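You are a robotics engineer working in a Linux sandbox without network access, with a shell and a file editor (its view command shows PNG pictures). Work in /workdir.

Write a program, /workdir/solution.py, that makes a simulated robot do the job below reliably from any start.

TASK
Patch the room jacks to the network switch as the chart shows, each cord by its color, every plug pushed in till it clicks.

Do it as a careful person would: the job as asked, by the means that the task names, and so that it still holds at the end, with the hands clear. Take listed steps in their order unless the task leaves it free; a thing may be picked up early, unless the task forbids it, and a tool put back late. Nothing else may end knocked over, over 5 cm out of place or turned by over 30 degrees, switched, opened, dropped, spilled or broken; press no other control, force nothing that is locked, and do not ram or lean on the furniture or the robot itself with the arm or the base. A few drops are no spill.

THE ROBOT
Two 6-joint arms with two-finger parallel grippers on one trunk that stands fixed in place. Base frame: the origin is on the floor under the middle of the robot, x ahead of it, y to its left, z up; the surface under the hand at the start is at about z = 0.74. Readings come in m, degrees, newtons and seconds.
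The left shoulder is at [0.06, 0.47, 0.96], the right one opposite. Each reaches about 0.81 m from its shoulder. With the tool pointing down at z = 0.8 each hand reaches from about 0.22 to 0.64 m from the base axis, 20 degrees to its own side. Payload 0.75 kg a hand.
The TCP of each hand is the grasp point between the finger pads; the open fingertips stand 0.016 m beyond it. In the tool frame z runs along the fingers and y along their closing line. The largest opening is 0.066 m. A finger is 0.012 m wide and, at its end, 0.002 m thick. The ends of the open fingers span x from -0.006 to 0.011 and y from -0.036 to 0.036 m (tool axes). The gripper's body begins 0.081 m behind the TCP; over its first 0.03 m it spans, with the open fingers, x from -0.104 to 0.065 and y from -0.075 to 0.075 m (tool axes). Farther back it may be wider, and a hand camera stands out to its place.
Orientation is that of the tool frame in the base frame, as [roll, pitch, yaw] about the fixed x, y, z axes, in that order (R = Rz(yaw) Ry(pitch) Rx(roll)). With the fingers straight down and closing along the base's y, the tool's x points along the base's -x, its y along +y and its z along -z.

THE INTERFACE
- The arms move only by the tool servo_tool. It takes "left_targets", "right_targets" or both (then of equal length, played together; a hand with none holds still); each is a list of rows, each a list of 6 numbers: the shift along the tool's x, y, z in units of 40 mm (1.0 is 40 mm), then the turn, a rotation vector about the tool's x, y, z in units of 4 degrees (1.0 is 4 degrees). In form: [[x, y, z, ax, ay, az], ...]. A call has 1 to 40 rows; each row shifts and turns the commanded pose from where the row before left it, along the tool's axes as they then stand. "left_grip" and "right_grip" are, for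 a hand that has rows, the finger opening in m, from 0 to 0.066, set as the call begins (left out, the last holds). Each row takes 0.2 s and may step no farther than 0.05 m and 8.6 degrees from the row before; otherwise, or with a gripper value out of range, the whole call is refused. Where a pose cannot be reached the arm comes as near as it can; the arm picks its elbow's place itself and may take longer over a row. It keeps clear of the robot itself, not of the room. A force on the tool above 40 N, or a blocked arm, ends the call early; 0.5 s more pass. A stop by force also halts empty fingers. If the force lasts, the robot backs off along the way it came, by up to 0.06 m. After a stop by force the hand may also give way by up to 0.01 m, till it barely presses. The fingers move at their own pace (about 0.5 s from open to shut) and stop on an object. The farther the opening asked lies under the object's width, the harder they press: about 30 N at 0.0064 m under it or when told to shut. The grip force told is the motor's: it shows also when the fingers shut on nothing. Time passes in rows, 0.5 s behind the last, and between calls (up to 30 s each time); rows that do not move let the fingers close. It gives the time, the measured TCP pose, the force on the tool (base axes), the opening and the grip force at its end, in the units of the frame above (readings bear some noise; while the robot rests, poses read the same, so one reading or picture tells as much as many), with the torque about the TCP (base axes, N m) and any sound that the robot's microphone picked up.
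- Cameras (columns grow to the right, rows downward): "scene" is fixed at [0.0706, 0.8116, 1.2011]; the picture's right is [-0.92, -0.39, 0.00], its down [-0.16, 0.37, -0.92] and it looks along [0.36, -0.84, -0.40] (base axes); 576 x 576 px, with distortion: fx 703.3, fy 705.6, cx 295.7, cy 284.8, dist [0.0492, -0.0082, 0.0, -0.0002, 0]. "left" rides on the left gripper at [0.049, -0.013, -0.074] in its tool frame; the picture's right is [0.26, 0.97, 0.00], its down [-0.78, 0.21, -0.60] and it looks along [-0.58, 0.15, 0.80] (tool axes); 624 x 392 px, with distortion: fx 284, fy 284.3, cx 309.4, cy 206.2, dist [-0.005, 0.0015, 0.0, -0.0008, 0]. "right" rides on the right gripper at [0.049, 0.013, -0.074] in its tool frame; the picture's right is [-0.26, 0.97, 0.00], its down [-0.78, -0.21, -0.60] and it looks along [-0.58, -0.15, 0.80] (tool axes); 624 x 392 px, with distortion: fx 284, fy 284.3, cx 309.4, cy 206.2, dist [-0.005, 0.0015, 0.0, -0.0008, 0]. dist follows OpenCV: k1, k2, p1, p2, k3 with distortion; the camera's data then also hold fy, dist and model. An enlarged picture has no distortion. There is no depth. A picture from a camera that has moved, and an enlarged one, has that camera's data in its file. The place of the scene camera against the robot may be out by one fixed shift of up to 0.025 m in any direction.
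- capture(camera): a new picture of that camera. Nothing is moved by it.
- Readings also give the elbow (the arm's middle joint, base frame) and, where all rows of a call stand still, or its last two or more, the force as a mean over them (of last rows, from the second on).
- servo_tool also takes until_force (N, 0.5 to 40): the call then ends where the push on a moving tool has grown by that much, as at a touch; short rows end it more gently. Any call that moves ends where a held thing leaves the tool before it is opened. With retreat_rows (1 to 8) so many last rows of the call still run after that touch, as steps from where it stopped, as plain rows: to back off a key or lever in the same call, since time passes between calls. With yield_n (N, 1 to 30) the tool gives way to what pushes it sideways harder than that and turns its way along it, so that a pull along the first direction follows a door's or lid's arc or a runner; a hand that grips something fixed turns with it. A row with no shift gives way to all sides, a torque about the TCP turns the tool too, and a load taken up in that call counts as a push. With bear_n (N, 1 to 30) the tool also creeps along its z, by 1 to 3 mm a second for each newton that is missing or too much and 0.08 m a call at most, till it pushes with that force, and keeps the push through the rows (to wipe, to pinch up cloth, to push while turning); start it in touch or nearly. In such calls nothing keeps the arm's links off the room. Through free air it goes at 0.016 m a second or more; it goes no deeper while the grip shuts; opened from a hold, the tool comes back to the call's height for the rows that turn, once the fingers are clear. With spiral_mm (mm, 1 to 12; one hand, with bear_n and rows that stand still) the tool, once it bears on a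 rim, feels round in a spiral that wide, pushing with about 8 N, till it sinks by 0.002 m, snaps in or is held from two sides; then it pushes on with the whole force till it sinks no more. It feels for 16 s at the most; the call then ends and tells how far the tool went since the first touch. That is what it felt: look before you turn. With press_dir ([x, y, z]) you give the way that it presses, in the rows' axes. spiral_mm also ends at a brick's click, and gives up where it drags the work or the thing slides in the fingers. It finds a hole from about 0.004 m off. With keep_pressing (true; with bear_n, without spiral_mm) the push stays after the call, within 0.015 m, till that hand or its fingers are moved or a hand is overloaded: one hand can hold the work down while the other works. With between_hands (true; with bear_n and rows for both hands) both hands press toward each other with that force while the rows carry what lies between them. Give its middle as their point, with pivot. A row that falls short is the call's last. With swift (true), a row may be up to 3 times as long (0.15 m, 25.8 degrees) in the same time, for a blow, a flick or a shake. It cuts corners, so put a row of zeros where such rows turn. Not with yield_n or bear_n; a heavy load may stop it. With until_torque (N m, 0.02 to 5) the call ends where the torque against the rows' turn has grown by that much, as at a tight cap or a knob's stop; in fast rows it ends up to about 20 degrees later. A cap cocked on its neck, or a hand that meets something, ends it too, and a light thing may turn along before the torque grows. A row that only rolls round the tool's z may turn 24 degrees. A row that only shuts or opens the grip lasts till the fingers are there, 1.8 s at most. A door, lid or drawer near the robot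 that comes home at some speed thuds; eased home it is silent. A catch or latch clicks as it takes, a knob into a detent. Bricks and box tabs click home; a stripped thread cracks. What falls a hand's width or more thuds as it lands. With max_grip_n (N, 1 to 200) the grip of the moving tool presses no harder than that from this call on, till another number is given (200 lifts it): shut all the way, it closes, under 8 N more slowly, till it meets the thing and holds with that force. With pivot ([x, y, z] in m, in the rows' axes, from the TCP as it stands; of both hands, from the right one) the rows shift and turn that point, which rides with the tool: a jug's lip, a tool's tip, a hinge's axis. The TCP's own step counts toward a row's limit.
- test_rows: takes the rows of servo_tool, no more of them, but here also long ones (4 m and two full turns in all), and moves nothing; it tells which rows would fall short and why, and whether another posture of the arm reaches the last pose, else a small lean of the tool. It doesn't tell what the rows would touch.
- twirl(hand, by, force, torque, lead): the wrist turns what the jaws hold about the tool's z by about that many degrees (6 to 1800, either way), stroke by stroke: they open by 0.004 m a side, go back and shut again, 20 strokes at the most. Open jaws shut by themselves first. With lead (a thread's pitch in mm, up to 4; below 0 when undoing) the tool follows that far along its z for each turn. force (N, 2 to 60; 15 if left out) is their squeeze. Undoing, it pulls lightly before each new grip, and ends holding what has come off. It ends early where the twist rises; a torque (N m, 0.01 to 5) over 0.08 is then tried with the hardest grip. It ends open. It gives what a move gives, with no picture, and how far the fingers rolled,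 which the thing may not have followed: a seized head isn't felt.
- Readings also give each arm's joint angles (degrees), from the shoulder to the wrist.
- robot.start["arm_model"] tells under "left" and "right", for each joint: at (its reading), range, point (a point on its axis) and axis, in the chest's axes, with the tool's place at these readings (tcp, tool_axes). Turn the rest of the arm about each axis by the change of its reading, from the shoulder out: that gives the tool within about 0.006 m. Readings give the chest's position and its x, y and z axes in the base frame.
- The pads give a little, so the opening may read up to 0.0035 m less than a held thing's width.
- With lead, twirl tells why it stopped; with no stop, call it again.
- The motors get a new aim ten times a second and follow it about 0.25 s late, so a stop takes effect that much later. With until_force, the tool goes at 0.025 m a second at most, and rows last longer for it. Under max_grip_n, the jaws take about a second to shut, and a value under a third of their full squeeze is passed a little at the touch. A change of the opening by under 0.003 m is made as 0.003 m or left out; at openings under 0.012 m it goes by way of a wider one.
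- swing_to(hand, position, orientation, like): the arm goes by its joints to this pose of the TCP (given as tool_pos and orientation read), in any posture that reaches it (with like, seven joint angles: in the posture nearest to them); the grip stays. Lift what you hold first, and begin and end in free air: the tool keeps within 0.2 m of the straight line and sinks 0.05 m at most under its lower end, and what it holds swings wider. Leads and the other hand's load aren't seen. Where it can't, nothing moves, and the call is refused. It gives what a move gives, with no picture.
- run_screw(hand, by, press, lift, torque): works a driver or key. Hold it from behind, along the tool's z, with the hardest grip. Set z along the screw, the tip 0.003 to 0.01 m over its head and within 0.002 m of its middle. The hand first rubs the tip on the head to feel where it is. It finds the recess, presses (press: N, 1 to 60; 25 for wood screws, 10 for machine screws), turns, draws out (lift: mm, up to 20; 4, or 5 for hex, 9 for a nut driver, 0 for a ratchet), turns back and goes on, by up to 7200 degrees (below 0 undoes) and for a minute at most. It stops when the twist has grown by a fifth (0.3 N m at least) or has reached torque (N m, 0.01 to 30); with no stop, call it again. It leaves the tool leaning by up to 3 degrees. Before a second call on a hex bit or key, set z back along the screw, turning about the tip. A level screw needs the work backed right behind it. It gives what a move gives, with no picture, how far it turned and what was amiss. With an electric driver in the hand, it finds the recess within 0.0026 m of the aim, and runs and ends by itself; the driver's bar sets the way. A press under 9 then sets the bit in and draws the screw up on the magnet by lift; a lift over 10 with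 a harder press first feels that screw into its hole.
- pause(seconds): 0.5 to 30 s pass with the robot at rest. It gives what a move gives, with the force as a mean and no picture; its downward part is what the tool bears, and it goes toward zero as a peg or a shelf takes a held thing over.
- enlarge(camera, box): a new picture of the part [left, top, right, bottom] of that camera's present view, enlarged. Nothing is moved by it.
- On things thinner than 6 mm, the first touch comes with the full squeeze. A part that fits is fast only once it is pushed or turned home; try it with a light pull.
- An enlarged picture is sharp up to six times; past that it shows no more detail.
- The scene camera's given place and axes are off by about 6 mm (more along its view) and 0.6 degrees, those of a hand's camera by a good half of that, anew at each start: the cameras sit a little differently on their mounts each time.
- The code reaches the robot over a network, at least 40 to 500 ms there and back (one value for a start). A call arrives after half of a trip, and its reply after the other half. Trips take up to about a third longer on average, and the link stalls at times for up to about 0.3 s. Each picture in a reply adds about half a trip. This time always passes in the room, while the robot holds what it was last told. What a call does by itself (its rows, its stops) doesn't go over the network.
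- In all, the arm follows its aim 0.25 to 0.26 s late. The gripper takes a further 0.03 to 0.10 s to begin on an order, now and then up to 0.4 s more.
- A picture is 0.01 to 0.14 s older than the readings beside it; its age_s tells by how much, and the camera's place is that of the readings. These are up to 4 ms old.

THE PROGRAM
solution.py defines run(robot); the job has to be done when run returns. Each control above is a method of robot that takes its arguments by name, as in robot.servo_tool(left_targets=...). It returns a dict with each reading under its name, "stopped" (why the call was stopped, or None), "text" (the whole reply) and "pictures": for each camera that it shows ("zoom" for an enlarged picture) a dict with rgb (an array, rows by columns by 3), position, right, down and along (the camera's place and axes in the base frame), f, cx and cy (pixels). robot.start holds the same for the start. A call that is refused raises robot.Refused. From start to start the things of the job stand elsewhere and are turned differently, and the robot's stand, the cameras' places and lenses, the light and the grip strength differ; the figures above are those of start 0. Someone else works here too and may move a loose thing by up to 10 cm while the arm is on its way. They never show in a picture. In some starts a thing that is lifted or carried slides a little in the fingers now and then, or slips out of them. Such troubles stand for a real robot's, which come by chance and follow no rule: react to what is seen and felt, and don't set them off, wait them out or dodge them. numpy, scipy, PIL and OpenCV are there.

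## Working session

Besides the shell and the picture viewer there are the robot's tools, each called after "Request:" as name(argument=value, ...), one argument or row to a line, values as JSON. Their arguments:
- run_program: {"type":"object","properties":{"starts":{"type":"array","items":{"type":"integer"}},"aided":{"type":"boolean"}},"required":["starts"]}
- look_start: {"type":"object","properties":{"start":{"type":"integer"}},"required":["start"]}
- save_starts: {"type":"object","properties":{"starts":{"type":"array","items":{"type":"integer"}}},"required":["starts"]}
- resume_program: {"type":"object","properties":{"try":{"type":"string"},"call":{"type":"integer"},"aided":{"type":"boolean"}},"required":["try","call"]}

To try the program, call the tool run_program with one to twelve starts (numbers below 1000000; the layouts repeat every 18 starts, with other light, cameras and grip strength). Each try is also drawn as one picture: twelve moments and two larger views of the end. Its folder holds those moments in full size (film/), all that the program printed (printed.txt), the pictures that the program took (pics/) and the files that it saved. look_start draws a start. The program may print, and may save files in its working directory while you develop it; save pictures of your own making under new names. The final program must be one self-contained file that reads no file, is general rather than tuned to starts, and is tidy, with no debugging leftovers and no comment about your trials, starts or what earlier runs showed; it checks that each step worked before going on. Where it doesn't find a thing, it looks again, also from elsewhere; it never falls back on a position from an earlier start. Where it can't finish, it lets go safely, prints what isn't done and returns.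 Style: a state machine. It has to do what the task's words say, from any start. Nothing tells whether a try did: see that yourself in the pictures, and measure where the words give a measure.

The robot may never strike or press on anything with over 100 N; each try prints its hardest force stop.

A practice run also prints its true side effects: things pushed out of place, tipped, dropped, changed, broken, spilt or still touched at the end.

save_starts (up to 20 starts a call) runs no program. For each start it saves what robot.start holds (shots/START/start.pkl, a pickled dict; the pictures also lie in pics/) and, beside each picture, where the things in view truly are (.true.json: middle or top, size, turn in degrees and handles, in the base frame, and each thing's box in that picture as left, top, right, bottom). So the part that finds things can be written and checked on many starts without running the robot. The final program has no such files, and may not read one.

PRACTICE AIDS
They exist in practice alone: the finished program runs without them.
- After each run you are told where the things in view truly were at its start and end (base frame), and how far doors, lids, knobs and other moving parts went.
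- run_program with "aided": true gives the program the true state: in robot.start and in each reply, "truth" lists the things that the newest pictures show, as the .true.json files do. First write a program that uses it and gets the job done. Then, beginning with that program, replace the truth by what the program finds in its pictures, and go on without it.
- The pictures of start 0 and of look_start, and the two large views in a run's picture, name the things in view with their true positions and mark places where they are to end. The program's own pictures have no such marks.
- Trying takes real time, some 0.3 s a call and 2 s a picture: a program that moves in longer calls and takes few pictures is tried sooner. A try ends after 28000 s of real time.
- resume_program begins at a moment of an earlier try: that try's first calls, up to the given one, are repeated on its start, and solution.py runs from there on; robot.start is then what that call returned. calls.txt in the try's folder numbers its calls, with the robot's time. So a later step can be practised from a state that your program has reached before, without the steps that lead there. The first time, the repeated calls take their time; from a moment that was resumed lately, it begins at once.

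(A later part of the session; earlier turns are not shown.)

```bash
cd /workdir; cat src/50_job.py
```

```text
# ---------------------------------------------------------------- the job

CHART_LOOKOUTS = ((0, -6), (0, 4), (0, -16), (0, 14), (0, -26), (0.12, -15), (0.12, -30))
JACK_LOOKOUTS = ((6, 5), (6, 13), (13, 8), (-2, 8))
SEARCH_RADII = np.array([2.0, 2.0, 2.6, 1.5, 3.0]) * MM
PUSHING_FORCES = (8, 12, 16, 20, 24, 28)
PULLING_FORCES = (8, 14, 20, 26)
# Tool places (x, z in the panel's frame) and pitches that pan the camera over the table from one point.
SURVEY_LOOKOUTS = ((-0.151, 0.217, 20), (-0.167, 0.2, 5), (-0.186, 0.189, -10))
MOST_PLANS, MOST_SETBACKS = 150, 80


class Job:
    """The state machine. Each state does one step, checks it and returns the next state."""

    def __init__(self, robot):
        self.robot = robot
        self.arms = [Arm(robot, name) for name in ("left", "right")]
        self.calibration = self.table = self.chart = self.plan = self.way = None
        self.labels = {}
        # The spot that is being gripped (base frame), the plug in the fingers (tool frame) and its jack (base frame).
        self.seen = self.held = self.jack = None
        self.entries = self.plans = self.setbacks = 0
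        self.snagged = False

    def run(self):
        state = self.find_panel
        while state:
            note("STATE", state.__name__)  #D
            try:
                state = state()
            except (Setback, self.robot.Refused) as setback:
                note("SETBACK", state.__name__, setback)  #D
                self.setbacks += 1
                self.snagged = isinstance(setback, Snag)
                state = self.recover if self.setbacks < MOST_SETBACKS + 4 else None
        self.report()

    def report(self):
        if not self.chart:
            print("Not done: the panel was not found or its chart could not be read.")
            return
        missing = [f"{colour} in jack {jack + 1} from the left"
                   for colour, jacks in self.chart.items() for jack in jacks if jack not in self.table.filled]
        print("Not done: " + ", ".join(missing) if missing else "All plugs are in.")

    @property
    def panel(self):
        return self.calibration.panel

    @property
    def empty_jacks(self):
        return [jack for jack in ALL_JACKS if jack not in self.table.filled]

    @property
    def nearest_first(self):
        return sorted(self.arms, key=lambda arm: arm is not self.arm)

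    # ---- moving

    @staticmethod
    def go(arm, goal, grip=None):
        """Takes the hand to the goal, above everything that stands on the table."""
        ends = [shifted(pose, (0, 0, max(0, SAFE_Z - pose[2, 3]))) for pose in (arm.pose, goal)]
        if distance(arm.pose, ends[0]) > 12 * MM:
            arm.travel(ends[0])
        arm.travel(ends[1], goal, grip=grip)

    def park(self, arm):
        goal = leaning((0.30, 0.45 * arm.side, 1.02))
        if distance(arm.pose, goal) > 30 * MM:
            self.go(arm, goal)

    def bring(self, arm, goal):
        """Only one hand is before the panel at a time."""
        for other in self.arms:
            if other is not arm:
                self.park(other)
        self.arm = arm
        self.go(arm, goal, WIDE_OPEN)

    def lookout(self, arm, place, yaw=0, pitch=0):
        """A tool pose given in the panel's frame, drawn toward the arm's side till it is in easy reach."""
        poses = [self.panel @ leaning(np.add(place, (0, arm.side * aside, 0)), yaw, pitch) for aside in np.arange(0, 0.3, 0.02)]
        return next((pose for pose in poses if arm.margin([pose]) > 8 and np.linalg.norm(arm.wrist(pose)) < 0.555), poses[-1])

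    @property
    def spot(self):
        """The pose of the spot that is being gripped, without its roll."""
        return self.seen @ frame(roll=-roll_of(self.seen))

    def tool_at_spot(self, above=0, back=0, aside=0):
        """The tool pose of the grasp, or one so far above it along the fingers, and back and aside over the table."""
        grasp = self.plan.grasp
        return backed_off(displaced(self.spot, back, aside) @ inverse(grasp.spot) @ grasp.tool, above)

    def tool_at_jack(self, depth, across=(0, 0), pitch=-2.0, yaw=0.0):
        """The tool pose that has the plug's tip this deep in the jack, tilted about the part that is inside.
        A plug that dips its nose jams, so it is held a little nose up."""
        inside = frame((max(depth, 0) / 2, 0, 0))
        return plug_in(self.jack @ inside @ frame(pitch=pitch, yaw=yaw) @ inverse(inside), depth, across) @ inverse(self.held)

    def depth_read(self):
        return apply(inverse(self.jack) @ self.arm.pose @ self.held, (NOSE[1, 0], 0, 0))[0]

    def check_hold(self):
        if not self.plan.grasp.widths[0] < self.arm.opening < self.plan.grasp.widths[1]:
            raise Setback("the fingers don't hold the plug")

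    def wiggle(self, force):
        """Pushes the plug in with the force, or pulls it out, while rocking it so that it doesn't jam."""
        depth, phases = min(self.depth_read() + np.sign(force) * MM, SEATED_DEPTH), np.arange(1, 17) / 16 * 2 * np.pi
        sideways = 4 * ramp(phases, 2 * np.pi, 1.6 * np.pi)
        self.arm.press([self.tool_at_jack(depth, pitch=3.5 * (np.sin(phase) - 1), yaw=2 * np.sin(2 * phase)) for phase in phases],
                       [self.jack[:3, :3] @ (force, side * np.cos(3 * phase), side * np.sin(3 * phase)) for side, phase in zip(sideways, phases)])
        show_tip(self, f"{force} N")  #D

    def back_out(self):
        """Draws the plug out of its jack. Tells whether it came out."""
        arm = self.arm
        arm.relax()
        for force in PULLING_FORCES:
            if self.depth_read() > 3 * MM:
                self.wiggle(-force)
        arm.relax()
        if self.depth_read() > 6 * MM:
            return False
        arm.travel(shifted(arm.pose, -max(0, self.depth_read() + 15 * MM) * self.jack[:3, 0]), step=5 * MM, free=False)
        return True

    def put_down(self, held, resting):
        """Lays the plug on the table and lets it go."""
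        arm = self.arm
        arm.travel(*carrying_way(arm.pose, held, shifted(resting, (0, 0, 3 * MM))), step=15 * MM, free=False)
        self.table.places[self.plan.jack] = resting
        self.let_go()

    def let_go(self):
        """Opens the fingers and, only once they are open, draws them back."""
        arm = self.arm
        opening = max(22 * MM, min(arm.opening + 6 * MM, 28 * MM))
        for _ in range(3):
            arm.grip(opening)
            if arm.opening > opening - 4 * MM:
                break
        self.held = None
        arm.travel(backed_off(arm.pose, 50 * MM), step=12 * MM)

    # ---- looking

    def sight_panel(self, view, wide=14 * MM):
        """Finds the panel near where it is expected, and calibrates the arm by it. Gives its pose (tool frame) or None."""
        arm = self.arm
        pose = inverse(arm.pose) @ self.panel
        steps = np.arange(-wide, wide + 0.1 * MM, 0.75 * MM)
        pose = best_shift(view, jack_edges(view, self.empty_jacks, 2 * MM), pose, grid([-8 * MM, 0, 8 * MM], steps, steps))
        pose, share, count = fit_pose([view], lambda view, _: panel_outline(view, self.empty_jacks), pose, spread(15, 3), (2, 1.2, 0.6, 0.3))
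        note("  panel", arm.name, round(share, 2), count)  #D
        if share < 0.6 or count < 35:
            snap("nopanel", view, [(apply(pose, np.vstack([e.points for e in panel_outline(view, self.empty_jacks)])), (0, 0, 255))])  #D
            return None
        self.learn_panel(view, pose, count)
        return pose

    def learn_panel(self, view, pose, count):
        """The face's few edges tell its pitch poorly, and its other angles only where several jacks show."""
        turn = 0.7 if count > 150 else 2.0
        self.calibration.learn_panel(self.arm, pose, middle_in_sight(view, pose), spread(1.5, (turn, 6, turn)))

    def still_lying(self, view, plug):
        """Whether the view shows the plug where it lay before."""
        pose = inverse(self.arm.pose) @ plug.pose @ frame(roll=plug.roll)
        return shift_onto_plug(view, plug.colour, pose, 4 * MM)[1] > 0.75

    def loose_plugs(self, view, colour, known):
        """The plugs of a colour that the view shows lying on the table, beside those that are known."""
        arm, tool, found = self.arm, self.arm.pose, []
        seated = [view.project(apply(inverse(tool) @ self.table.at_jack(jack, SEATED_DEPTH), BOOT.mean(0))) for jack in self.table.filled]
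        for place in boot_places(view, tool, colour, apply(self.panel, (-0.15, 0, 0))[:2], (0.15, 0.42)):
            pixel = view.project(apply(inverse(tool), place))
            if (any(np.linalg.norm(pixel - other) < 12 for other in seated)
                    or any(np.linalg.norm(place - apply(plug.pose, BOOT.mean(0))) < 12 * MM for plug in known + found)):
                continue
            flat = inverse(tool) @ frame(place - BOOT.mean(0))
            depth = 10 * MM / max(0.3, unit(apply(tool, view.mount[:3, 3]) - place)[2])
            rating, pose = match_plug(view, colour, flat, grid([0], [0], range(0, 360, 10)), 6 * MM, (-depth, 0, depth))[0]
            if rating < 0.45:
                continue
            close = arm.look_closely(apply(pose, corners([[-0.045, -0.02, -0.01], [0.025, 0.02, 0.01]]))).of_colour(colour)
            pose, share, rating = find_plug(close, tool, colour, pose, 4 * MM)
            note("  plug", colour, rpy(inverse(self.panel) @ tool @ pose), round(share, 2), round(rating, 2))  #D
            snap("plug", close, [(plugpts(close, pose), (0, 255, 255))])  #D
            plug = loose_plug(colour, tool @ pose)
            if (rating > 0.45 and share > 0.5 and rating + share > 1.2
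                    and all(distance(plug.pose, other) > 12 * MM for other in [each.pose for each in known + found] + self.table.seated(colour))):
                found.append(plug)
                if not self.plans and lies_flat(plug.pose):
                    self.calibration.learn_height(arm, pose)
                    tool = arm.pose
            if len(found) == self.table.unseen(colour):
                break
        return found

    def spot_plugs(self, view, earlier):
        """Adds the plugs that the view shows to those on the table. Those that lie as they did earlier need no closer look."""
        table = self.table
        for colour in self.chart:
            own = view.of_colour(colour)
            for plug in earlier:
                known = [other for other in table.plugs if other.colour == colour]
                if (plug.colour == colour and table.unseen(colour) and self.still_lying(own, plug)
                        and all(distance(plug.pose, other.pose) > 12 * MM for other in known)):
                    table.plugs.append(plug)
            if table.unseen(colour):
                table.plugs += self.loose_plugs(own, colour, [plug for plug in table.plugs if plug.colour == colour])

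    def sight_plug(self, wide, afresh=False):
        """Measures the plug that is to be taken, if it lies within this distance of where it was last seen.
        Afresh, it may also be tilted otherwise. Tells whether it was seen."""
        arm, colour = self.arm, self.plan.plug.colour
        expected = inverse(arm.pose) @ self.seen
        view = arm.look_closely(apply(expected, corners(PLUG_BODY + np.array([[-1], [1]]) * (wide + 2 * MM)))).of_colour(colour)
        pose, share, rating = (find_plug(view, arm.pose, colour, expected, wide) if afresh
                               else refit_plug(view, colour, shift_onto_plug(view, colour, expected, wide)[0]))
        note("  sight plug", rpy(inverse(expected) @ pose), round(share, 2), round(rating, 2), contact_contrast(view, pose))  #D
        snap("sight", view, [(plugpts(view, pose), (0, 255, 255))])  #D
        if rating < 0.45 or share < 0.45 or rating + share < 1.1 or distance(pose, expected) > (4 if afresh else 2) * wide + 2 * MM:
            return False
        self.seen = arm.pose @ pose
        return True

    def sight_cord(self, wide):
        """Measures the spot of the cord that is to be pinched, as sight_plug does a plug."""
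        arm, colour = self.arm, self.plan.plug.colour
        expected = inverse(arm.pose) @ self.seen
        view = arm.look_closely(apply(expected, grid([-1, 1], [-1, 1], [-0.2]) * (wide + 14 * MM))).of_colour(colour)
        pose, rating = match_cord(view, colour, expected, wide)
        note("  sight cord", rpy(inverse(expected) @ pose), round(rating, 2))  #D
        snap("cord", view, [(apply(pose, grid(np.arange(-11, 12, 2), [-2.3, 2.3], [-4]) * MM), (0, 255, 255))])  #D
        if rating > 0.4:
            self.seen = arm.pose @ pose
        return rating > 0.4

    def sight_spot(self, wide):
        return self.sight_cord(wide) if self.plan.grasp.widths == ON_CORD else self.sight_plug(wide)

    def view_held(self):
        """A close view of the plug in the fingers. Checks that no other cord is caught between them over it."""
        self.check_hold()
        held, half = self.held @ self.plan.grasp.spot, self.arm.opening / 2
        view = self.arm.look_closely(apply(held, np.array([[-41, -6, -7], [-41, 6, -7], [18, -10, 8], [18, 10, 8]]) * MM))
        rows = apply(inverse(held), BETWEEN_TIPS)[0] + np.arange(-10, 7, 4) * MM
        top = view.project(apply(held, grid(rows, np.linspace(-0.8, 0.8, 11) * half, [half + 1.5 * MM])))
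        covered = sample(view.cords(set(COLOURS) - {self.plan.plug.colour}), top).reshape(5, -1).mean(1)
        note("  covered", covered.round(2))  #D
        if covered.min() > 0.25:
            snap("caught", view)  #D
            raise Snag("another cord is caught in the fingers")
        return view

    def sight_held(self):
        """Measures how the plug sits between the fingers, and checks that it can be pushed in so."""
        arm, view = self.arm, self.view_held()
        pose, share = fit_held_plug(view, self.held)
        note("  held", rpy(inverse(self.plan.grasp.held) @ pose), round(share, 2), contact_contrast(view, pose))  #D
        snap("held", view, [(plugpts(view, pose), (0, 255, 255))])  #D
        gripped = apply(inverse(pose), BETWEEN_TIPS)
        if share < 0.5 or not -20 * MM < gripped[0] < -4 * MM or not -12 * MM < gripped[2] < 3 * MM:
            raise Setback("the plug sits badly in the fingers")
        if share > 0.7 and right_way_round(view, pose) is not pose:
            raise Setback("the plug is upside down")
        tool = self.table.at_jack(self.plan.jack, SEATED_DEPTH) @ inverse(pose)
        if arm.margin([tool]) < 0.5 or self.table.clearance(apply(tool, hand_points(arm.opening)), self.table.filled) < 0.5 * MM:
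            raise Setback("the hand has no room at the jack")
        self.held = pose

    def sight_jack(self, wide, deviations):
        """Measures where the jack is, if it lies within this distance of where it is expected. Tells whether it was seen."""
        arm, pose = self.arm, inverse(self.arm.pose) @ self.jack
< truncated lines 283-312 >
...f.nearest_first:
            self.bring(arm, self.lookout(arm, (-0.14, 0, 0.13), 0, 40))
            view = arm.look()
            seen = search_panel(view, arm.pose)
            if seen is not None:
                self.learn_panel(view, seen, 0)
            for place, yaw, pitch in (((-0.09, 0.05, 0.07), 0, 20), ((-0.12, 0.15, 0.08), -35, 10),
                                      ((-0.11, 0, 0.08), 30, 15), ((-0.19, 0.05, 0.12), 0, 15)):
                arm.travel(self.lookout(arm, np.multiply(place, (1, arm.side, 1)), yaw * arm.side, pitch))
                self.sight_panel(arm.look())
        note("PANEL", rpy(self.panel))  #D
        return self.read_labels

    def read_labels(self):
        """Reads what is written over each jack."""
        self.labels = {}
        for arm, aside in itertools.product(self.nearest_first, (0, 0.08, -0.08)):
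            self.bring(arm, self.lookout(arm, (-0.14, aside, 0.13), 0, 45))
            for row in (ROOM_JACKS, SWITCH_JACKS):
                unread = [jack for jack in ALL_JACKS if JACK_Y[jack] in row and jack not in self.labels]
                if unread:
                    view = arm.look_closely(apply(inverse(arm.pose) @ self.panel, corners(box_of(row) * [0, 1, 1])))
                    panel = self.sight_panel(view)
                    snap("labels", view)  #D
                    for jack in unread * (panel is not None):
                        label = jack_label(view, panel, jack)
                        if label:
                            self.labels[jack] = label
            if len(self.labels) == len(JACK_Y):
                return self.read_chart
        raise Setback("the labels can't be read")

    def read_chart(self):
        """Reads from the chart which room jack and which port each colour joins.
        The fingers hide a part of it, so its cells are gathered over several looks."""
        rows = [{jack: label for jack, label in self.labels.items() if JACK_Y[jack] in row} for row in (ROOM_JACKS, SWITCH_JACKS)]
        between_fingers = np.vstack([finger_points(np.array([TIP_FRONT, FINGER_ROOT]), side, WIDE_OPEN) for side in (1, -1)])
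        jacks = {}
        for arm, (aside, yaw) in itertools.product(self.nearest_first, CHART_LOOKOUTS):
            self.bring(arm, self.lookout(arm, (-0.16, aside * arm.side, 0.2), yaw * arm.side, 15))
            view = arm.look_closely(between_fingers)
            snap("chart", view)  #D
            for (colour, end), word in chart_cells(view, inverse(arm.pose) @ self.panel).items():
                jack = same_word(word, rows[end])
                if jack is not None:
                    jacks[colour, end] = jack
            note("CHART", jacks)  #D
            if len(set(jacks.values())) == 2 * len(COLOURS):
                self.chart = {colour: (jacks[colour, 0], jacks[colour, 1]) for colour in COLOURS}
                return self.survey
        raise Setback("the chart can't be read")

    def survey(self):
        """Looks over the table till all loose plugs are found, or at least their cords lead to them."""
        table = self.table
        self.plan = self.jack = None
        if len(table.filled) == 2 * len(self.chart):
            return self.verify
        earlier, table.plugs, table.top = [plug for plug in table.plugs if plug.sure], [], TopView(self.panel)
        offset = (0, 0.05, -0.05)[self.setbacks % 3]
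        for index, (aside, arm) in enumerate(itertools.product((offset, 0.2), self.nearest_first)):
            for x, z, pitch in SURVEY_LOOKOUTS:
                self.bring(arm, self.lookout(arm, (x, aside * arm.side, z), -10 * arm.side, pitch))
                view = arm.look()
                self.sight_panel(view)
                snap("scan", view)  #D
                self.spot_plugs(view, earlier)
                table.top.add(view, arm.pose)
            inferred = [plug for colour in self.chart for plug in table.inferred(colour)] if index else []
            if len(inferred) == sum(map(table.unseen, self.chart)):
                break
        table.plugs += inferred
        show_table(self)  #D
        return self.choose

    def choose(self):
        self.plans += 1
        if self.plans > MOST_PLANS:
            return self.withdraw
        self.plan = self.table.next_plan(self.chart)
        if not self.plan:
            raise Setback("no plug that can be taken was seen")
        show_plan(self)  #D
        return self.peek

    def peek(self):
        """Looks down the way that the fingers will come, to see whether all lies as planned and what lies across it."""
        plan, table = self.plan, self.table
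        arm, planned, grasp = plan.arm, plan.plug, plan.grasp
        self.bring(arm, peephole(arm, planned.pose @ grasp.tool))
        pinching = grasp.widths == ON_CORD
        self.seen = planned.pose @ (grasp.spot if pinching else frame(roll=planned.roll))
        if not (self.sight_cord(8 * MM) if pinching else self.sight_plug(12 * MM, afresh=True)):
            table.plugs = table.others(planned)
            raise Setback("the plug is not where it was")
        plug = loose_plug(planned.colour, self.seen)
        change = inverse(planned.pose) @ plug.pose
        if not pinching and (distance(plug.pose, planned.pose) > 14 * MM or abs(heading(change)) > 14 or abs(pitch_of(change)) > 10
                             or mismatch(grasp, plug.roll) > 1.15):
            table.plugs, self.way = table.others(planned) + [plug], None
        else:
            around = apply(inverse(arm.pose) @ self.spot, corners(np.array([[-75, -30, -6], [20, 30, 15]]) * MM))
            self.way = table.way_in(plan, arm.look_closely(around), self.spot)
        if not self.way:
            table.tried.append(plan)
            return self.choose
        return self.approach

    def approach(self):
        """Closes in on the spot, looking again at each step. Shut fingers push hanging cords aside as they move over it and open."""
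        arm, grasp, (back, aside, parting, _) = self.arm, self.plan.grasp, self.way
        self.go(arm, self.tool_at_spot(HOVER, back, aside), 0 if parting else grasp.opening)
        seen = self.sight_spot(12 * MM)
        if parting:
            arm.travel(self.tool_at_spot(parting, back, aside), self.tool_at_spot(parting, back), step=8 * MM, free=False)
            arm.grip(grasp.opening)
        else:
            arm.travel(self.tool_at_spot(24 * MM, back), step=10 * MM)
        if not self.sight_spot(5 * MM if seen and not parting else 10 * MM) and not seen:
            raise Setback("the plug is not where it was")
        arm.travel(self.tool_at_spot(0 if back else 7 * MM, back), step=6 * MM, free=not back)
        self.sight_spot(3 * MM)
        return self.take

    def take(self):
        """Sets the fingertips on the table, if the spot lies on it, and grips."""
        arm, grasp, goal = self.arm, self.plan.grasp, self.tool_at_spot()
        arm.travel(goal, step=4 * MM, free=False)
        note("  landed", ((arm.pose - goal)[:3, 3] / MM).round(1), arm.force)  #D
        if lies_flat(self.plan.plug.pose @ grasp.spot) and arm.pose[2, 3] - goal[2, 3] < 7 * MM:
            depth, force = (3 * MM, 5) if grasp.widths == ON_CORD else (0, 2)
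            arm.press([shifted(goal, (0, 0, -depth))], [np.array([0, 0, -force - 5 * abs(goal[2, 1])])])
        note("  pressed", ((arm.pose - goal)[:3, 3] / MM).round(1), arm.force)  #D
        if arm.pose[2, 3] - goal[2, 3] > 6.5 * MM:
            raise Setback("the fingers came down on something")
        arm.grip(0)
        self.held = grasp.held
        note("  closed", arm.opening, ((arm.pose - goal)[:3, 3] / MM).round(1), arm.force)  #D
        self.check_hold()
        return self.lift

    def lift(self):
        """Draws what is held out from under the cords by the way that the fingers came, and lifts it."""
        arm, way = self.arm, self.way
        drawn = shifted(arm.pose, levelled(self.seen)[:3, :3] @ (-way.retreat, way.aside, way.retreat / 10))
        arm.travel(drawn, backed_off(drawn, HOVER), step=12 * MM)
        self.check_hold()
        return self.carry if self.plan.resting is None else self.lay_down

    def lay_down(self):
        self.view_held()
        self.put_down(self.held, self.plan.resting)
        self.table.plugs = self.table.others(self.plan.plug)
        self.table.tried.append(self.plan)
        return self.survey

    def carry(self):
        self.sight_held()
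        self.jack, self.entries = jack_pose(self.panel, self.plan.jack), 0
        self.arm.travel(*carrying_way(self.arm.pose, self.held, self.jack_lookouts()[0]), step=20 * MM)
        return self.find_jack

    def jack_lookouts(self):
        """Poses of the plug at which the camera sees past it to the jack."""
        return [plug_in(self.jack, -STANDOFF, (-aside * self.arm.side * MM, -below * MM)) for aside, below in JACK_LOOKOUTS]

    def find_jack(self):
        for index, place in enumerate(self.jack_lookouts()):
            if index or self.entries:
                self.arm.travel(place @ inverse(self.held), step=8 * MM)
            self.sight_held()
            if self.sight_jack(13 * MM, spread(5, (1, 2, 1))):
                return self.aim
        raise Setback("the jack is not in sight")

    def aim(self):
        """Brings the plug's tip straight before the jack and measures both once more."""
        self.arm.travel(self.tool_at_jack(-20 * MM), self.tool_at_jack(-11 * MM), step=6 * MM)
        self.sight_held()
        self.sight_jack(4 * MM, spread(1.5, (0.5, 1.5, 0.5)))
        return self.enter

    def enter(self):
        """Sets the nose on the jack and circles it there under a light push, so that it slips in."""
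        arm, steps = self.arm, np.arange(30)
        arm.clicked = False
        arm.travel(self.tool_at_jack(-4 * MM), self.tool_at_jack(1 * MM), step=3 * MM, free=False)
        show_tip(self, "in")  #D
        radii = np.minimum(1, steps / 20) * np.minimum(1, steps[::-1] / 3)
        circle = radii[:, None] * np.column_stack([np.cos(36 * DEG * steps), np.sin(36 * DEG * steps)])
        arm.press([self.tool_at_jack(1.5 * MM, SEARCH_RADII[self.entries] * point) for point in circle],
                  [self.jack[:3, :3] @ (4.5, *(2 * point)) for point in circle])
        show_tip(self, "circle")  #D
        return self.push

    def push(self):
        """Pushes harder and harder till the latch clicks, as long as the plug goes in as far as it should."""
        arm = self.arm
        for force in PUSHING_FORCES:
            self.wiggle(force)
            if arm.clicked:
                return self.release
            if self.depth_read() < min((force - 2) / 3, 8) * MM:
                break
        snap("blocked", arm.look_closely(apply(self.held, grid([-10, 20], [-12, 12], [-5, 12]) * MM)))  #D
        self.entries += 1
        if not self.back_out():
            return self.release
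        if self.entries == len(SEARCH_RADII):
            raise Setback("the plug doesn't go in")
        return self.find_jack

    def release(self):
        self.table.filled[self.plan.jack] = self.plan.plug.colour
        self.table.plugs = self.table.others(self.plan.plug)
        self.arm.relax()
        self.let_go()
        return self.survey

    def verify(self):
        """Looks closely at the plugged jacks. One that has lost its plug counts as empty again,
        and a plug that stands out is taken anew."""
        table, unsure = self.table, dict(self.table.filled)
        for arm, aside, row in itertools.product(self.nearest_first, (0, 0.05, -0.05), (ROOM_JACKS, SWITCH_JACKS)):
            jacks = {jack: colour for jack, colour in table.filled.items() if JACK_Y[jack] in row}
            if not unsure.keys() & jacks:
                continue
            self.bring(arm, self.lookout(arm, (-0.07, row.mean() + aside, 0.12), 0, 22))
            view = arm.look_closely(apply(inverse(arm.pose) @ self.panel, corners(box_of(row) * [0, 1, 0.8] - [[0.03, 0, 0], [0, 0, 0]])))
            panel = self.sight_panel(view)
            panel = inverse(arm.pose) @ self.panel if panel is None else panel
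            for jack, shortfall in shortfalls(view, panel, jacks).items():
                if jack in unsure and shortfall > 3 * MM:
                    return self.reseat(jack, shortfall)
                unsure.pop(jack, None)
            lost = [jack for jack in unsure.keys() & jacks if dark_jacks(view, panel)[jack] > 0]
            for jack in lost:
                del table.filled[jack]
            note("  unsure", unsure, "lost", lost)  #D
            if lost:
                return self.survey
        return self.withdraw

    def reseat(self, jack, shortfall):
        table = self.table
        plug = Plug(table.filled.pop(jack), table.at_jack(jack, SEATED_DEPTH - shortfall))
        self.plan = table.insertion(plug, [], jack, table.pushers(jack, PLAIN_GRASPS))
        self.plans += 1
        if not self.plan or self.plans > MOST_PLANS:
            raise Setback("a plug that stands out can't be taken")
        self.seen, self.way = plug.pose, Way(0, 0, 0, 30 * MM)
        self.bring(self.plan.arm, self.tool_at_spot(90 * MM))
        return self.approach

    def recover(self):
        """After a setback: leaves a plug that has clicked in, lays any other back, and starts afresh."""
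        arm, plan = self.arm, self.plan
        if plan and not any(plan is each for each in self.table.tried):
            self.table.tried.append(plan)
        if self.held is not None and (plan.grasp.widths == ON_CORD or arm.opening > 1 * MM) and (arm.pose @ self.held)[2, 3] > TABLE_Z + 25 * MM:
            return self.lay_back
        if arm.pose[2, 3] < SAFE_Z - 20 * MM:
            self.let_go()
        self.held = None
        if self.setbacks >= MOST_SETBACKS:
            return self.withdraw
        return self.survey if self.chart else self.read_labels if self.table else self.find_panel

    def lay_back(self):
        """Lays the plug where it is easier to take or, if it is caught, where it was taken; failing that, down where it is."""
        arm, plan, held = self.arm, self.plan, self.held
        if self.jack is not None:
            if arm.clicked and distance(arm.pose @ held, plug_in(self.jack, SEATED_DEPTH)) < 6 * MM or not self.back_out():
                return self.release
        relay = not self.snagged and self.table.relay(plan.plug, plan.jack, [(0, arm, plan.grasp)])
        origin = displaced(plan.plug.pose, self.way.retreat, self.way.aside)
        self.held = None
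        try:
            self.put_down(*((plan.grasp.held, relay.resting) if relay else (inverse(plan.grasp.tool), origin)))
        except Snag:
            here = lying(arm.pose @ held)
            self.put_down(held, shifted(here, (min(0, self.panel[0, 3] - 80 * MM - here[0, 3]), 0, 0)))
        return self.recover

    def withdraw(self):
        for arm in self.nearest_first:
            self.park(arm)
        return None


def run(robot):
    Job(robot).run()
```

```bash
cd /workdir; sed -n 280,315p src/50_job.py; cat src/40_plan.py
```

```text
    def sight_jack(self, wide, deviations):
        """Measures where the jack is, if it lies within this distance of where it is expected. Tells whether it was seen."""
        arm, pose = self.arm, inverse(self.arm.pose) @ self.jack
        view = arm.look_closely(apply(pose, grid([0], [-1, 1], [-0.6, 1.1]) * (wide + 14 * MM)))
        view.hide(apply(self.held, corners(part)) for part in (NOSE, BOOT))
        seen, rating = match_jack(view, pose, wide)
        seen, share, count = fit_pose([view], jack_outline(self.plan.jack, self.empty_jacks), seen, deviations, (1.0, 0.6, 0.3, 0.3))
        note("  jack", rpy(inverse(pose) @ seen), round(rating, 2), round(share, 2), count)  #D
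        snap("jack", view, [(apply(seen, np.vstack([e.points for e in jack_outline(self.plan.jack, self.empty_jacks)(view, seen)])), (0, 0, 255))])  #D
        if rating < 0.4 or share < 0.55 or count < 15:
            return False
        seen = arm.pose @ seen
        self.jack = frame(seen[:3, 3], roll=np.arcsin(seen[2, 1]) / DEG, yaw=heading(seen))
        return True

    # ---- states

    def find_panel(self):
        for x, z, pitch in ((0.32, 0.92, 40), (0.28, 0.96, 30), (0.38, 0.90, 40)):
            for arm, y in itertools.product(self.arms, (0.15, 0.02, 0.32)):
                self.bring(arm, leaning((x, y * arm.side, z), 0, pitch))
                view = arm.look()
                seen = search_panel(view, arm.pose)
                if seen is not None:
                    self.calibration = Calibration(self.arms, arm.pose @ seen)
                    self.table = Table(self.arms, self.calibration)
                    self.learn_panel(view, seen, 0)
                    return self.calibrate
        return self.withdraw

    def calibrate(self):
        """Each arm looks at the panel from several sides, to learn the errors of its readings."""
        for arm in self.nearest_first:
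            self.bring(arm, self.lookout(arm, (-0.14, 0, 0.13), 0, 40))
            view = arm.look()
            seen = search_panel(view, arm.pose)


# ---------------------------------------------------------------- planning

# Sections of a finger (z, front x, back x, thickness) and the rest of the hand, in tool axes.
FINGER_SECTIONS = np.array([[-80, -20, 20, 42], [-45, -20, 20, 40], [-26, -16, 21, 33], [-18, -12, 18, 24],
                            [-7, -8, 15, 14], [16, 0, 10, 2.5]]) * MM
HAND_BODY = np.vstack([grid([-45, -10, 25], np.linspace(-80, 80, 5), [-81, -111]), grid([-104], [-25, 25], [-90, -111]),
                       grid([35, 65], [-35, 0, 35], [-62, -95]), grid([-25, 25], [-25, 25], [-140, -170, -200])]) * MM
TRUNK = (np.array([[-0.3, -0.7, 0], [0.168, 0.7, 0.842]]),
         np.array([[-0.3, 0.36, 0], [0.16, 0.7, 1.0]]), np.array([[-0.3, -0.7, 0], [0.16, -0.36, 1.0]]))
NEAREST_X, TABLE_DEPTH = 0.245, 0.25
SAFE_Z = 0.88
HOVER = 60 * MM
CARRY_Z = JACK_Z + 27 * MM
STANDOFF = 35 * MM
LEAST_MARGIN = 2.0
EASY_REACH = 0.52

# What the closed fingers may read with the boot, the cone or the cord between them; a raised cord is wedged in above the tips.
ON_BOOT, ON_CONE, ON_CORD = (10.3 * MM, 14.6 * MM), (3.5 * MM, 14.6 * MM), (-1 * MM, 6.5 * MM)

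# A plug's pose leaves out its roll. One that isn't sure has only been inferred from the run of its cord.
Plug = namedtuple("Plug", "colour pose roll sure", defaults=(0.0, True))
# tool and spot (what the fingers aim at) are poses in the plug's frame; held is the plug's pose in the tool frame.
# The grasp suits a plug with the given roll, and so many rolls evenly spaced around (0 for any).
Grasp = namedtuple("Grasp", "tool held opening widths cost roll sides spot", defaults=(0, 0, np.eye(4)))
# A plan with a resting place lays the plug down there; one without takes it into the jack.
Plan = namedtuple("Plan", "arm plug jack grasp resting cost")
# The fingers come down so far back and aside of the spot, and draw it back by the retreat before they lift it.
# With a parting height they come down shut, and open only at that height to part the cords that hang over the spot.
Way = namedtuple("Way", "back aside parting retreat")


def finger_skin():
    heights = np.concatenate([np.arange(16, -30, -4), np.arange(-34, -81, -9)]) * MM
    front, back, thickness = (np.interp(heights, FINGER_SECTIONS[:, 0], column) for column in FINGER_SECTIONS.T[1:])
    return np.vstack([np.column_stack([front + share * (back - front), thickness, heights]) for share in np.linspace(0, 1, 4)])


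FINGER_SKIN = finger_skin()


def hand_points(opening):
    return np.vstack([finger_points(FINGER_SKIN, side, opening) for side in (1, -1)] + [HAND_BODY])


def fingertips_at(tool, place):
    """The tool pose, shifted so that the middle between the fingers' ends is at the place."""
    return shifted(tool, place - apply(tool, BETWEEN_TIPS))


def touching(tool, opening):
    """The tool pose (frame of a lying plug), raised or lowered till the hand touches the table."""
    return shifted(tool, (0, 0, BOOT[0, 2] - apply(tool, hand_points(opening))[:, 2].min()))


def boot_grasp(pitch, roll=0, turn=0, opening=22 * MM, skew=0, sides=1):
    """A firm hold on the boot's flat sides. A hand that is rolled or skewed against the plug turns it as it shuts."""
    middle = np.array([-10 * MM, 0, 0])
    level = touching(fingertips_at(leaning(middle, turn, pitch), middle), opening)
    tool = touching(frame(middle, roll, 0, skew) @ frame(-middle) @ level, opening)
    cost = abs(pitch - 24) / 8 + (roll / 14.5) ** 2 + turn / 60 + abs(22 - opening / MM) / 2
    return Grasp(tool, inverse(level), opening, ON_BOOT, cost, roll, sides)


def cone_pinch(roll, turn):
    """A hold on the round cone, which stays as it lies however the hand leans aside."""
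    tool = frame(roll=roll) @ leaning((0, 0, 0), turn)
    tool = fingertips_at(tool, np.array([-31.5 * MM, 0, 0]) + 5 * MM * tool[:3, 2])
    return Grasp(touching(tool, 16 * MM), inverse(touching(tool, 7.5 * MM)), 16 * MM, ON_CONE, 4.5 + abs(roll) / 10 + turn / 180)


def cord_pinch(roll, pitch, turn):
    """A hold on a cord that lies on the table, in the frame of the spot that is pinched."""
    tool = fingertips_at(frame(roll=roll) @ leaning((0, 0, 0), turn, pitch), (0, 0, 0))
    cost = 7 + (roll / 14) ** 2 + abs(pitch) / 20 + turn / 180
    return Grasp(touching(tool, 16 * MM), inverse(touching(tool, 4 * MM)), 16 * MM, ON_CORD, cost)


def mismatch(grasp, roll):
    """How badly a plug's roll suits the grasp; up to 1 the fingers turn it straight."""
    return abs(wrap((roll - grasp.roll) * grasp.sides)) / max(grasp.sides, 1) / 32


PITCHES = (18, 25, 32, 38)
PLAIN_GRASPS = [boot_grasp(pitch) for pitch in PITCHES]
INSERTING_GRASPS = (PLAIN_GRASPS
                    + [boot_grasp(pitch, roll, 0, 20 * MM) for pitch in PITCHES for roll in (0, 8, -8, 16, -16, 22, -22, 28, -28, 36, -36)]
                    + [boot_grasp(pitch, 0, 0, (22 + abs(skew) / 3) * MM, skew) for pitch in PITCHES for skew in (12, -12, 24, -24)])
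MOVING_GRASPS = ([boot_grasp(pitch, 0, turn, sides=4) for pitch in (0, 18, 32) for turn in (0, 180)]
                 + [boot_grasp(pitch, roll, turn, 20 * MM, sides=4) for pitch in (0, 18, 34) for roll in (13, -13, 26, -26) for turn in (0, 180)]
                 + [cone_pinch(roll, turn) for roll in (0, 15, -15, 24, -24, 32, -32, 40, -40) for turn in (0, 180)])
CORD_PINCHES = [cord_pinch(*angles) for angles in itertools.product((0, 16, -16), (0, 25, -20), (0, 180))]


def backed_off(tool, length):
    return tool @ frame((0, 0, -length))


def jack_pose(panel, jack):
    return panel @ frame((0, JACK_Y[jack], 0))


def plug_in(jack, depth, across=(0, 0)):
    """The pose of a plug whose tip is this deep in a jack of the given pose."""
    return jack @ frame((depth - NOSE[1, 0], *across))


def carrying_way(tool, held, end):
    """Tool poses that lift a held plug, carry it over what lies about and lower it at the end pose."""
    raised = [shifted(plug, (0, 0, CARRY_Z - plug[2, 3])) for plug in (levelled(tool @ held), end)]
    return [plug @ inverse(held) for plug in (*raised, end)]


def peephole(arm, tool):
    """A pose high up from which the camera looks down the way that the fingers take to the tool pose."""
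    upright = leaning((0, 0, 0), facing(tool), 10)
    for share in (1.0, 0.6, 0.3, 0.0):
        turn = to_vector(inverse(upright) @ tool @ frame(pitch=20)) * [0, 0, 0, share, share, share]
        pose = upright @ from_vector(turn)
        eye, sight = apply(pose, arm.mount[:3, 3]), apply(pose @ frame(pitch=-20), (0, 0, 1))
        pose[:3, 3] = apply(tool, BETWEEN_TIPS) + sight * (SAFE_Z + eye[2] - TABLE_Z) / sight[2] - eye
        if arm.margin([pose]) > 4:
            break
    return pose


def displaced(spot, back, aside=0.0):
    """A pose, moved back and aside over the table."""
    return shifted(spot, levelled(spot)[:3, :3] @ (-back, aside, min(back, 2.5 * MM)))


def lying(plug):
    """The pose of a plug, laid flat on the table."""
    level = levelled(plug)
    return shifted(level, (0, 0, LYING_Z - level[2, 3]))


def lies_flat(plug):
    return abs(pitch_of(plug)) < 1 and plug[2, 3] < LYING_Z + 1 * MM


def loose_plug(colour, seen):
    """A plug as it was seen. One that seems to lie nearly flat is taken to do so, and none reaches into the table."""
    rise, pitch = levelled(seen)[2, 3] - LYING_Z, pitch_of(seen)
    if abs(pitch) < 7 and rise < 9 * MM:
        return Plug(colour, lying(seen), roll_of(seen))
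    rise = max(rise, (25 * abs(np.sin(pitch * DEG)) - 2.5) * MM)
    return Plug(colour, shifted(turned(lying(seen), pitch=pitch), (0, 0, rise)), roll_of(seen))


def cheapest(plans):
    return min((plan for plan in plans if plan), key=lambda plan: plan.cost, default=None)


class Table:
    """What lies before the panel, and the moves that this leaves room for."""

    def __init__(self, arms, calibration):
        self.arms, self.calibration = arms, calibration
        self.plugs, self.filled, self.tried, self.top = [], {}, [], None
        # For each jack, where its plug lay last.
        self.places = {}

    @property
    def panel(self):
        return self.calibration.panel

    def others(self, plug):
        return [other for other in self.plugs if other is not plug]

    def at_jack(self, jack, depth):
        return plug_in(jack_pose(self.panel, jack), depth)

    def seated(self, colour):
        """The poses of the plugs of this colour that are in their jacks."""
        return [self.at_jack(jack, SEATED_DEPTH) for jack, each in self.filled.items() if each == colour]

    def unseen(self, colour):
        return 2 - len(self.seated(colour)) - sum(plug.colour == colour for plug in self.plugs)

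    def inferred(self, colour):
        """The plugs of this colour that haven't been seen, as far as their cord leads to them."""
        known, found = self.seated(colour) + [plug.pose for plug in self.plugs if plug.colour == colour] or [None], []
        for _ in range(self.unseen(colour)):
            known.append(self.top.far_end(colour, known[-1]))
            if known[-1] is None:
                break
            found.append(Plug(colour, known[-1], sure=False))
        return found

    # ---- costs

    def room(self, pose, grasp, filled):
        """How far the hand, and the plug that it draws out from the pose, stay from fixed things."""
        parts = [(hand_points(grasp.opening), (0, 12, 30, 60))]
        if grasp.widths != ON_CORD:
            parts.append((apply(grasp.held, grid(np.arange(-36, 13, 8), [-6, 6], [-6, 6]) * MM), (30, 45, 60)))
        points = [apply(backed_off(pose @ grasp.tool, length * MM), part) for part, lengths in parts for length in lengths]
        return self.clearance(np.vstack(points), filled)

    def clearance(self, points, filled):
        local = apply(inverse(self.panel), points)
        boxes = [box_of(ROOM_JACKS), box_of(SWITCH_JACKS), PLATE]
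        boxes += [PLUG_BODY + [SEATED_DEPTH - NOSE[1, 0], JACK_Y[jack], 0] for jack in filled]
        return min(min(distance_to_box(local, box).min() for box in boxes),
                   min(distance_to_box(points, box).min() for box in TRUNK))

    def hindrance(self, plug, grasp, others, filled):
        """A cost for how awkward it is to take the plug so; None where it can't be done."""
        pose, askew = plug.pose, mismatch(grasp, plug.roll)
        room = self.room(pose, grasp, filled) if askew <= 1 and (plug.sure or grasp.widths == ON_CORD) else -1
        if room < (-2 * MM if grasp.widths == ON_CONE else 1.5 * MM):
            return None
        tool = pose @ grasp.tool
        if apply(tool, HAND_BODY)[:, 2].min() < TABLE_Z + 8 * MM:
            return None
        fingers = apply(tool, hand_points(grasp.opening))
        tips = apply(tool, grid([0, 5, 10], [-1, 1], [16]) * [MM, grasp.opening / 2 + 1.2 * MM, MM])
        cost = grasp.cost + 2 * askew ** 2 + max(0, 6 - room / MM) + 2 * self.top.clutter(tips)
        for other in others:
            if distance(other.pose, tool) < 0.1:
                gaps = [min(distance_to_box(points, part).min() for part in (NOSE, BOOT, CONE))
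                        for points in (apply(inverse(other.pose), fingers), apply(inverse(other.pose), tips) * [1, 1, 0])]
                cost += 0.6 * max(0, 1 - gaps[0] / MM) + 12 * ramp(gaps[1], 1.5 * MM, -1 * MM)
        return cost

    @staticmethod
    def strain(arm, tool, held, end):
        """A cost for how near its joints' ends the arm comes in a carry; None where it can't be done."""
        drawn = backed_off(tool, HOVER)
        way = [tool, drawn] + carrying_way(drawn, held, end)
        way.append(backed_off(way[-1], HOVER))
        if arm.margin(way) < LEAST_MARGIN:
            return None
        track = arm.track(arm.joints_for(tool), way[1:], 60 * MM)
        turn = wrap(np.diff([facing(arm.forward(joints)) for joints in track])).sum()
        margin = joint_margin(track)
        if margin < LEAST_MARGIN or abs(turn) > 185:
            return None
        return max(0, 10 - margin) / 3 + 30 * max(0, np.linalg.norm(arm.wrist(tool)) - EASY_REACH)

    def tries(self, plug):
        """The plans that have been tried with a plug that lay there."""
        return [plan for plan in self.tried if plan.plug.colour == plug.colour and distance(plan.plug.pose, plug.pose) < 20 * MM]

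    def doubt(self, arm, plug, grasp):
        """A cost for how much a grasp is like those that have been tried."""
        def alike(other):
            return np.linalg.norm(to_vector(inverse(other.tool) @ grasp.tool) / spread(15, 12)) < 1

        return sum((2 + 4 * alike(plan.grasp)) * (plan.arm is arm) + 4 * (plan.grasp.widths == grasp.widths) for plan in self.tries(plug))

    # ---- plans

    def pushers(self, jack, grasps):
        """The arms and grasps with which a plug can be pushed into the jack, as (cost, arm, grasp).
        A stretched arm pushes badly."""
        found = []
        for arm, grasp in itertools.product(self.arms, grasps):
            tool = self.at_jack(jack, SEATED_DEPTH + 5 * MM) @ inverse(grasp.held)
            reserve, reach = arm.margin([tool]), np.linalg.norm(arm.wrist(tool))
            if reserve > LEAST_MARGIN:
                tries = sum(plan.jack == jack and plan.arm is arm and np.allclose(plan.grasp.held, grasp.held) for plan in self.tried)
                found.append((max(0, 10 - reserve) / 2 + 90 * max(0, reach - EASY_REACH) + tries, arm, grasp))
        return found

    def insertion(self, plug, others, jack, pushers):
        """The best plan to take a plug straight into its jack, or None."""
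        options, best = [], None
        for cost, arm, grasp in pushers:
            tight = self.hindrance(plug, grasp, others, self.filled) if arm.margin([plug.pose @ grasp.tool]) > LEAST_MARGIN else None
            if tight is not None:
                options.append(Plan(arm, plug, jack, grasp, None, cost + tight + self.doubt(arm, plug, grasp)))
        for plan in sorted(options, key=lambda plan: plan.cost):
            if best and plan.cost >= best.cost:
                break
            strain = self.strain(plan.arm, plug.pose @ plan.grasp.tool, plan.grasp.held, self.at_jack(jack, -STANDOFF))
            if strain is not None:
                best = cheapest([best, plan._replace(cost=plan.cost + strain)])
        return best

    def resting_places(self, plug, jack):
        """Places on the table for a plug, as (cost, pose), the nearer and clearer ones first. It should lie clear of the panel
        and not where it lay in vain before. A loose cord must be pulled, not pushed, and not trail over the table's edge."""
        local = grid(np.arange(0.045 - TABLE_DEPTH, -0.069, 0.015), np.arange(-0.28, 0.281, 0.02), [LYING_Z - JACK_Z])
        local = local[apply(self.panel, local)[:, 0] > NEAREST_X]
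        places, loose = apply(self.panel, local), not self.seated(plug.colour)
        vain = [plan.resting for plan in self.tried if plan.jack == jack and plan.resting is not None
                and distance(plan.plug.pose, plug.pose) > 20 * MM]
        costs = (12 * np.linalg.norm(places - plug.pose[:3, 3], axis=1) + 80 * np.maximum(0, local[:, 0] + 0.115)
                 + 10 * np.linalg.norm(places - self.at_jack(jack, -0.1)[:3, 3], axis=1)
                 + 30 * loose * np.maximum(0, 0.03 - apply(inverse(plug.pose), places)[:, 0])
                 + sum(4 * ramp(np.linalg.norm(places - pose[:3, 3], axis=1), 0.12, 0.03) for pose in vain))
        footprint = np.vstack([grid(np.arange(-42, 19, 4), np.arange(-9, 10, 3), [0]), grid([-16, -12, -8, -4], [-15, -12, 12, 15], [0])]) * MM
        before, options = heading(plug.pose), []
        for yaw in before - np.copysign(1, before) * np.arange(-50 * (abs(before) < 60), abs(before) + 55, 25):
            clutter = self.top.clutter(places[:, None] + apply(frame(yaw=yaw), footprint))
            trail = 0.12 * np.cos(yaw * DEG) - local[:, 0]
            extra = 40 * clutter + (abs(yaw - before) / 50) ** 2 + (60 if loose else 20) * np.maximum(0, trail + 0.06 - TABLE_DEPTH)
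            options += [(cost, frame(place, yaw=yaw)) for cost, place in zip(costs + extra, places)]
        return sorted(options, key=lambda option: option[0])

    def can_lay(self, arm, plug, grasp, resting):
        """Whether the arm reaches the resting place, over the table and without pulling at the cord's other plug."""
        spot = resting @ inverse(grasp.held)
        return (all(distance(spot, anchor) < CORD_SPAN - 0.6 * distance(spot, resting) for anchor in self.seated(plug.colour))
                and apply(inverse(self.panel), spot[:3, 3])[0] > 20 * MM - TABLE_DEPTH
                and arm.margin([spot]) > 5)

    def relay(self, plug, jack, holds):
        """The best plan to lay a plug where it can then be taken into its jack, or None.
        The holds are (cost, arm, grasp), the best first."""
        pushers, best, weighed = self.pushers(jack, PLAIN_GRASPS), None, 0
        for cost, resting in self.resting_places(plug, jack) * bool(holds and pushers):
            if weighed == 60 or (best and cost + holds[0][0] + min(each[0] for each in pushers) + 1.5 > best.cost):
                break
            if not any(arm.margin([resting @ grasp.tool]) > 8 for _, arm, grasp in pushers):
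                continue
            able = ((extra, arm, grasp) for extra, arm, grasp in holds if self.can_lay(arm, plug, grasp, resting)
                    and self.room(resting, grasp._replace(tool=inverse(grasp.held), opening=36 * MM), self.filled) > 4 * MM)
            for extra, arm, grasp in itertools.islice(able, 3):
                strain = self.strain(arm, plug.pose @ grasp.tool, grasp.held, resting)
                if strain is not None:
                    onward = self.insertion(Plug(plug.colour, resting), self.others(plug), jack, pushers)
                    best = cheapest([best, onward and Plan(arm, plug, jack, grasp, resting, cost + extra + strain + onward.cost)])
                    weighed += bool(onward)
                    break
        return best

    def tail_pinches(self, plug):
        """Grasps of the cord behind a plug, where no other cord lies near."""
        surroundings, grasps = grid(np.arange(-12, 13, 3), np.arange(-12, 13, 3), [0]) * MM, []
        for pose, along in self.top.tail(plug.colour, plug.pose, self.seated(plug.colour)):
            spot = inverse(plug.pose) @ pose
            cost = along / (25 * MM) + (along / (70 * MM)) ** 2 + 30 * self.top.clutter(apply(pose, surroundings), plug.colour)
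            grasps += [pinch._replace(tool=spot @ pinch.tool, held=pinch.held @ inverse(pose) @ lying(plug.pose), cost=pinch.cost + cost, spot=spot)
                       for pinch in CORD_PINCHES]
        return grasps

    def holds(self, plug):
        """The best ways to take hold of a plug only to move it."""
        holds = []
        for grasp in MOVING_GRASPS + self.tail_pinches(plug):
            tight, tool = self.hindrance(plug, grasp, self.others(plug), self.filled), plug.pose @ grasp.tool
            for arm in self.arms * (tight is not None):
                margin = arm.margin([tool, backed_off(tool, HOVER)])
                if margin > LEAST_MARGIN:
                    holds.append((tight + max(0, 10 - margin) / 3 + self.doubt(arm, plug, grasp), arm, grasp))
        return sorted(holds, key=lambda hold: hold[0])[:14]

    def way_in(self, plan, view, spot):
        """The Way to the spot that is to be gripped, from a peephole view of it; None if cords are in the way everywhere.
        Cords that lie across the spot are passed from behind, and plugged ones that hang along it are parted."""
        arm, grasp, tool = plan.arm, plan.grasp, inverse(plan.grasp.spot) @ plan.grasp.tool
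        cords, foreign = view.cords(COLOURS), view.cords(set(COLOURS) - {plan.plug.colour})
        along, heights = np.linspace(-2, 12, 8) * MM, np.array([16, 4]) * MM
        parting = (BOOT[1, 2] + 1.5 * MM - apply(tool, BETWEEN_TIPS)[2]) / -tool[2, 2]
        ends = grid(along, np.outer([-1, 1], grasp.opening / 2 + np.array([0, 2.5]) * MM).ravel(), heights)
        gap = grid(along, np.linspace(-0.5, 0.5, 9) * grasp.opening, heights)
        shut = grid(along, np.linspace(-4, 4, 5) * MM, TIP_FRONT[2] - parting - np.arange(0, 37, 12) * MM)

        def share(image, pose, points):
            return sample(image, view.project(apply(inverse(arm.pose) @ pose, points))).mean()

        def free_to(back, aside):
            pose = displaced(spot, back, aside)
            return (self.room(pose, grasp._replace(tool=tool), self.filled) > 3 * MM
                    and arm.margin([pose @ tool, backed_off(pose @ tool, HOVER)]) > LEAST_MARGIN)

        def in_the_way(way):
            landed = displaced(spot, way.back, way.aside) @ tool
            if way.parting:
                return 2 * share(foreign, landed, shut) + 0.3 * share(foreign, landed, shut * [1, 2, 1])
            return share(cords, landed, ends) + 3 * share(foreign, landed, gap)

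        tries, ways = len(self.tries(plan.plug)), []
        farthest = 0 if grasp.widths == ON_CORD else 60 * MM + apply(tool, BETWEEN_TIPS)[0]
        may_part = tries > 2 or any(colour != plan.plug.colour for colour in self.filled.values())
        for aside in np.arange(-28, 29, 4) * MM if may_part else [0]:
            backs = [0] * (not aside) + list(itertools.takewhile(lambda back: free_to(back, aside), np.arange(0 if aside else 6, 43, 6) * MM))
            ways += [Way(back, aside, height, backs[-1]) for back in backs if back <= farthest
                     for height in [0] * (not aside) + [parting] * may_part]
        way = min(ways, key=lambda way: in_the_way(way) + 2.5 * way.back + 0.04 * (way.back > 0) + 4 * abs(way.aside) + 0.1 * (way.parting > 0))
        covered = share(foreign, spot, grid(np.arange(-24, 15, 2), [-4, 4], [6]) * MM) > 0.04
        note("  way in", (np.array(way) / MM).round(), round(float(in_the_way(way)), 2), "plain", round(float(min(in_the_way(w) for w in ways if not w.parting)), 2), covered)  #D
        snap("way", view, [(apply(inverse(arm.pose) @ displaced(spot, way.back, way.aside) @ tool, shut if way.parting else ends), (255, 255, 255))])  #D
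        if in_the_way(way) > 0.12 + 0.1 * max(0, tries - 4):
            return None
        return way if covered or way.back or way.parting or grasp.widths == ON_CORD else way._replace(retreat=0)

    def shadow(self, plug, jack):
        """How much harder the other plugs are to take once this jack is filled."""
        def cost(other, filled):
            costs = [self.hindrance(other, grasp, self.others(other), filled) for grasp in INSERTING_GRASPS[::3] + MOVING_GRASPS
                     if max(arm.margin([other.pose @ grasp.tool]) for arm in self.arms) > LEAST_MARGIN]
            return min([each for each in costs if each is not None], default=60)

        beneath = [other for other in self.others(plug) if distance(other.pose, self.at_jack(jack, 0)) < 0.14]
        return sum(cost(other, [*self.filled, jack]) - cost(other, self.filled) for other in beneath)

    def pairs(self, colour, jacks):
        """The loose plugs of a colour, each with the jack that leaves the cord uncrossed.
        That only shows while the cord lies as it was found; later each plug is told by its place."""
        plugs, known = [plug for plug in self.plugs if plug.colour == colour], all(jack in self.places for jack in jacks)

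        def misfit(plug, jack):
            side = next((apply(inverse(plug.pose), other.pose[:3, 3])[1] for other in plugs if other is not plug), heading(plug.pose))
            return distance(plug.pose, self.places[jack]) if known else side if jack == min(jacks) else -side

        pairs = min((list(zip(plugs, order)) for order in itertools.permutations(jacks)), key=lambda pairs: sum(misfit(*pair) for pair in pairs))
        self.places.update((jack, plug.pose) for plug, jack in pairs)
        return pairs

    def burdened(self):
        """The colours of the cords on which another loose cord lies, to be dragged along with them."""
        covers = {plug.colour: self.top.covers(plug.colour, plug.pose) for plug in self.plugs}
        note("  covers", {c: (np.array(list(v.values())) / MM).round().tolist() for c, v in covers.items()})  #D
        return {lower for lower, upper in itertools.permutations(covers, 2)
                if not self.seated(upper) and covers[lower][upper] > covers[upper][lower] + 4 * MM}

    def delay(self, plug, jack, jacks, burdened):
        """How well this step can wait. Plugs near the panel go before plugged cords hang over them, and upper cords before
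        lower ones. A cord's first plug is the one that turns away from the second as it turns to the panel."""
        before_panel = -apply(inverse(self.panel), plug.pose[:3, 3])[0]
        delay = 60 * before_panel + self.shadow(plug, jack)
        if self.tried and self.tried[-1].jack == jack and not self.tries(plug):
            delay -= 15
        if len(jacks) == 1:
            return delay + (25 if burdened else -8 * (before_panel < 0.14))
        return delay + 4 * burdened + 20 * (jack != (max(jacks) if heading(plug.pose) > 0 else min(jacks)))

    def next_plan(self, chart):
        """The step to take next, or None if no plug can be reached."""
        steps, best, burdened = [], None, self.burdened()
        for colour, ends in chart.items():
            jacks = [jack for jack in ends if jack not in self.filled]
            steps += [(self.delay(plug, jack, jacks, colour in burdened), plug, jack) for plug, jack in self.pairs(colour, jacks)]
        for delay, plug, jack in sorted(steps, key=lambda step: step[0]):
            if best and delay >= best.cost:
                break
            plan = self.insertion(plug, self.others(plug), jack, self.pushers(jack, INSERTING_GRASPS))
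            if not plan or plan.cost > 12:
                relay = self.relay(plug, jack, self.holds(plug))
                plan = cheapest([plan, relay and relay._replace(cost=relay.cost + 3)])
            best = cheapest([best, plan and plan._replace(cost=delay + max(0, plan.cost - 8) / 3)])
            note("   option", plug.colour, rpy(inverse(self.panel) @ plug.pose)[[0, 1, 5]], jack, round(delay, 1), plan and (round(plan.cost, 1), plan.resting is not None))  #D
        return best
```

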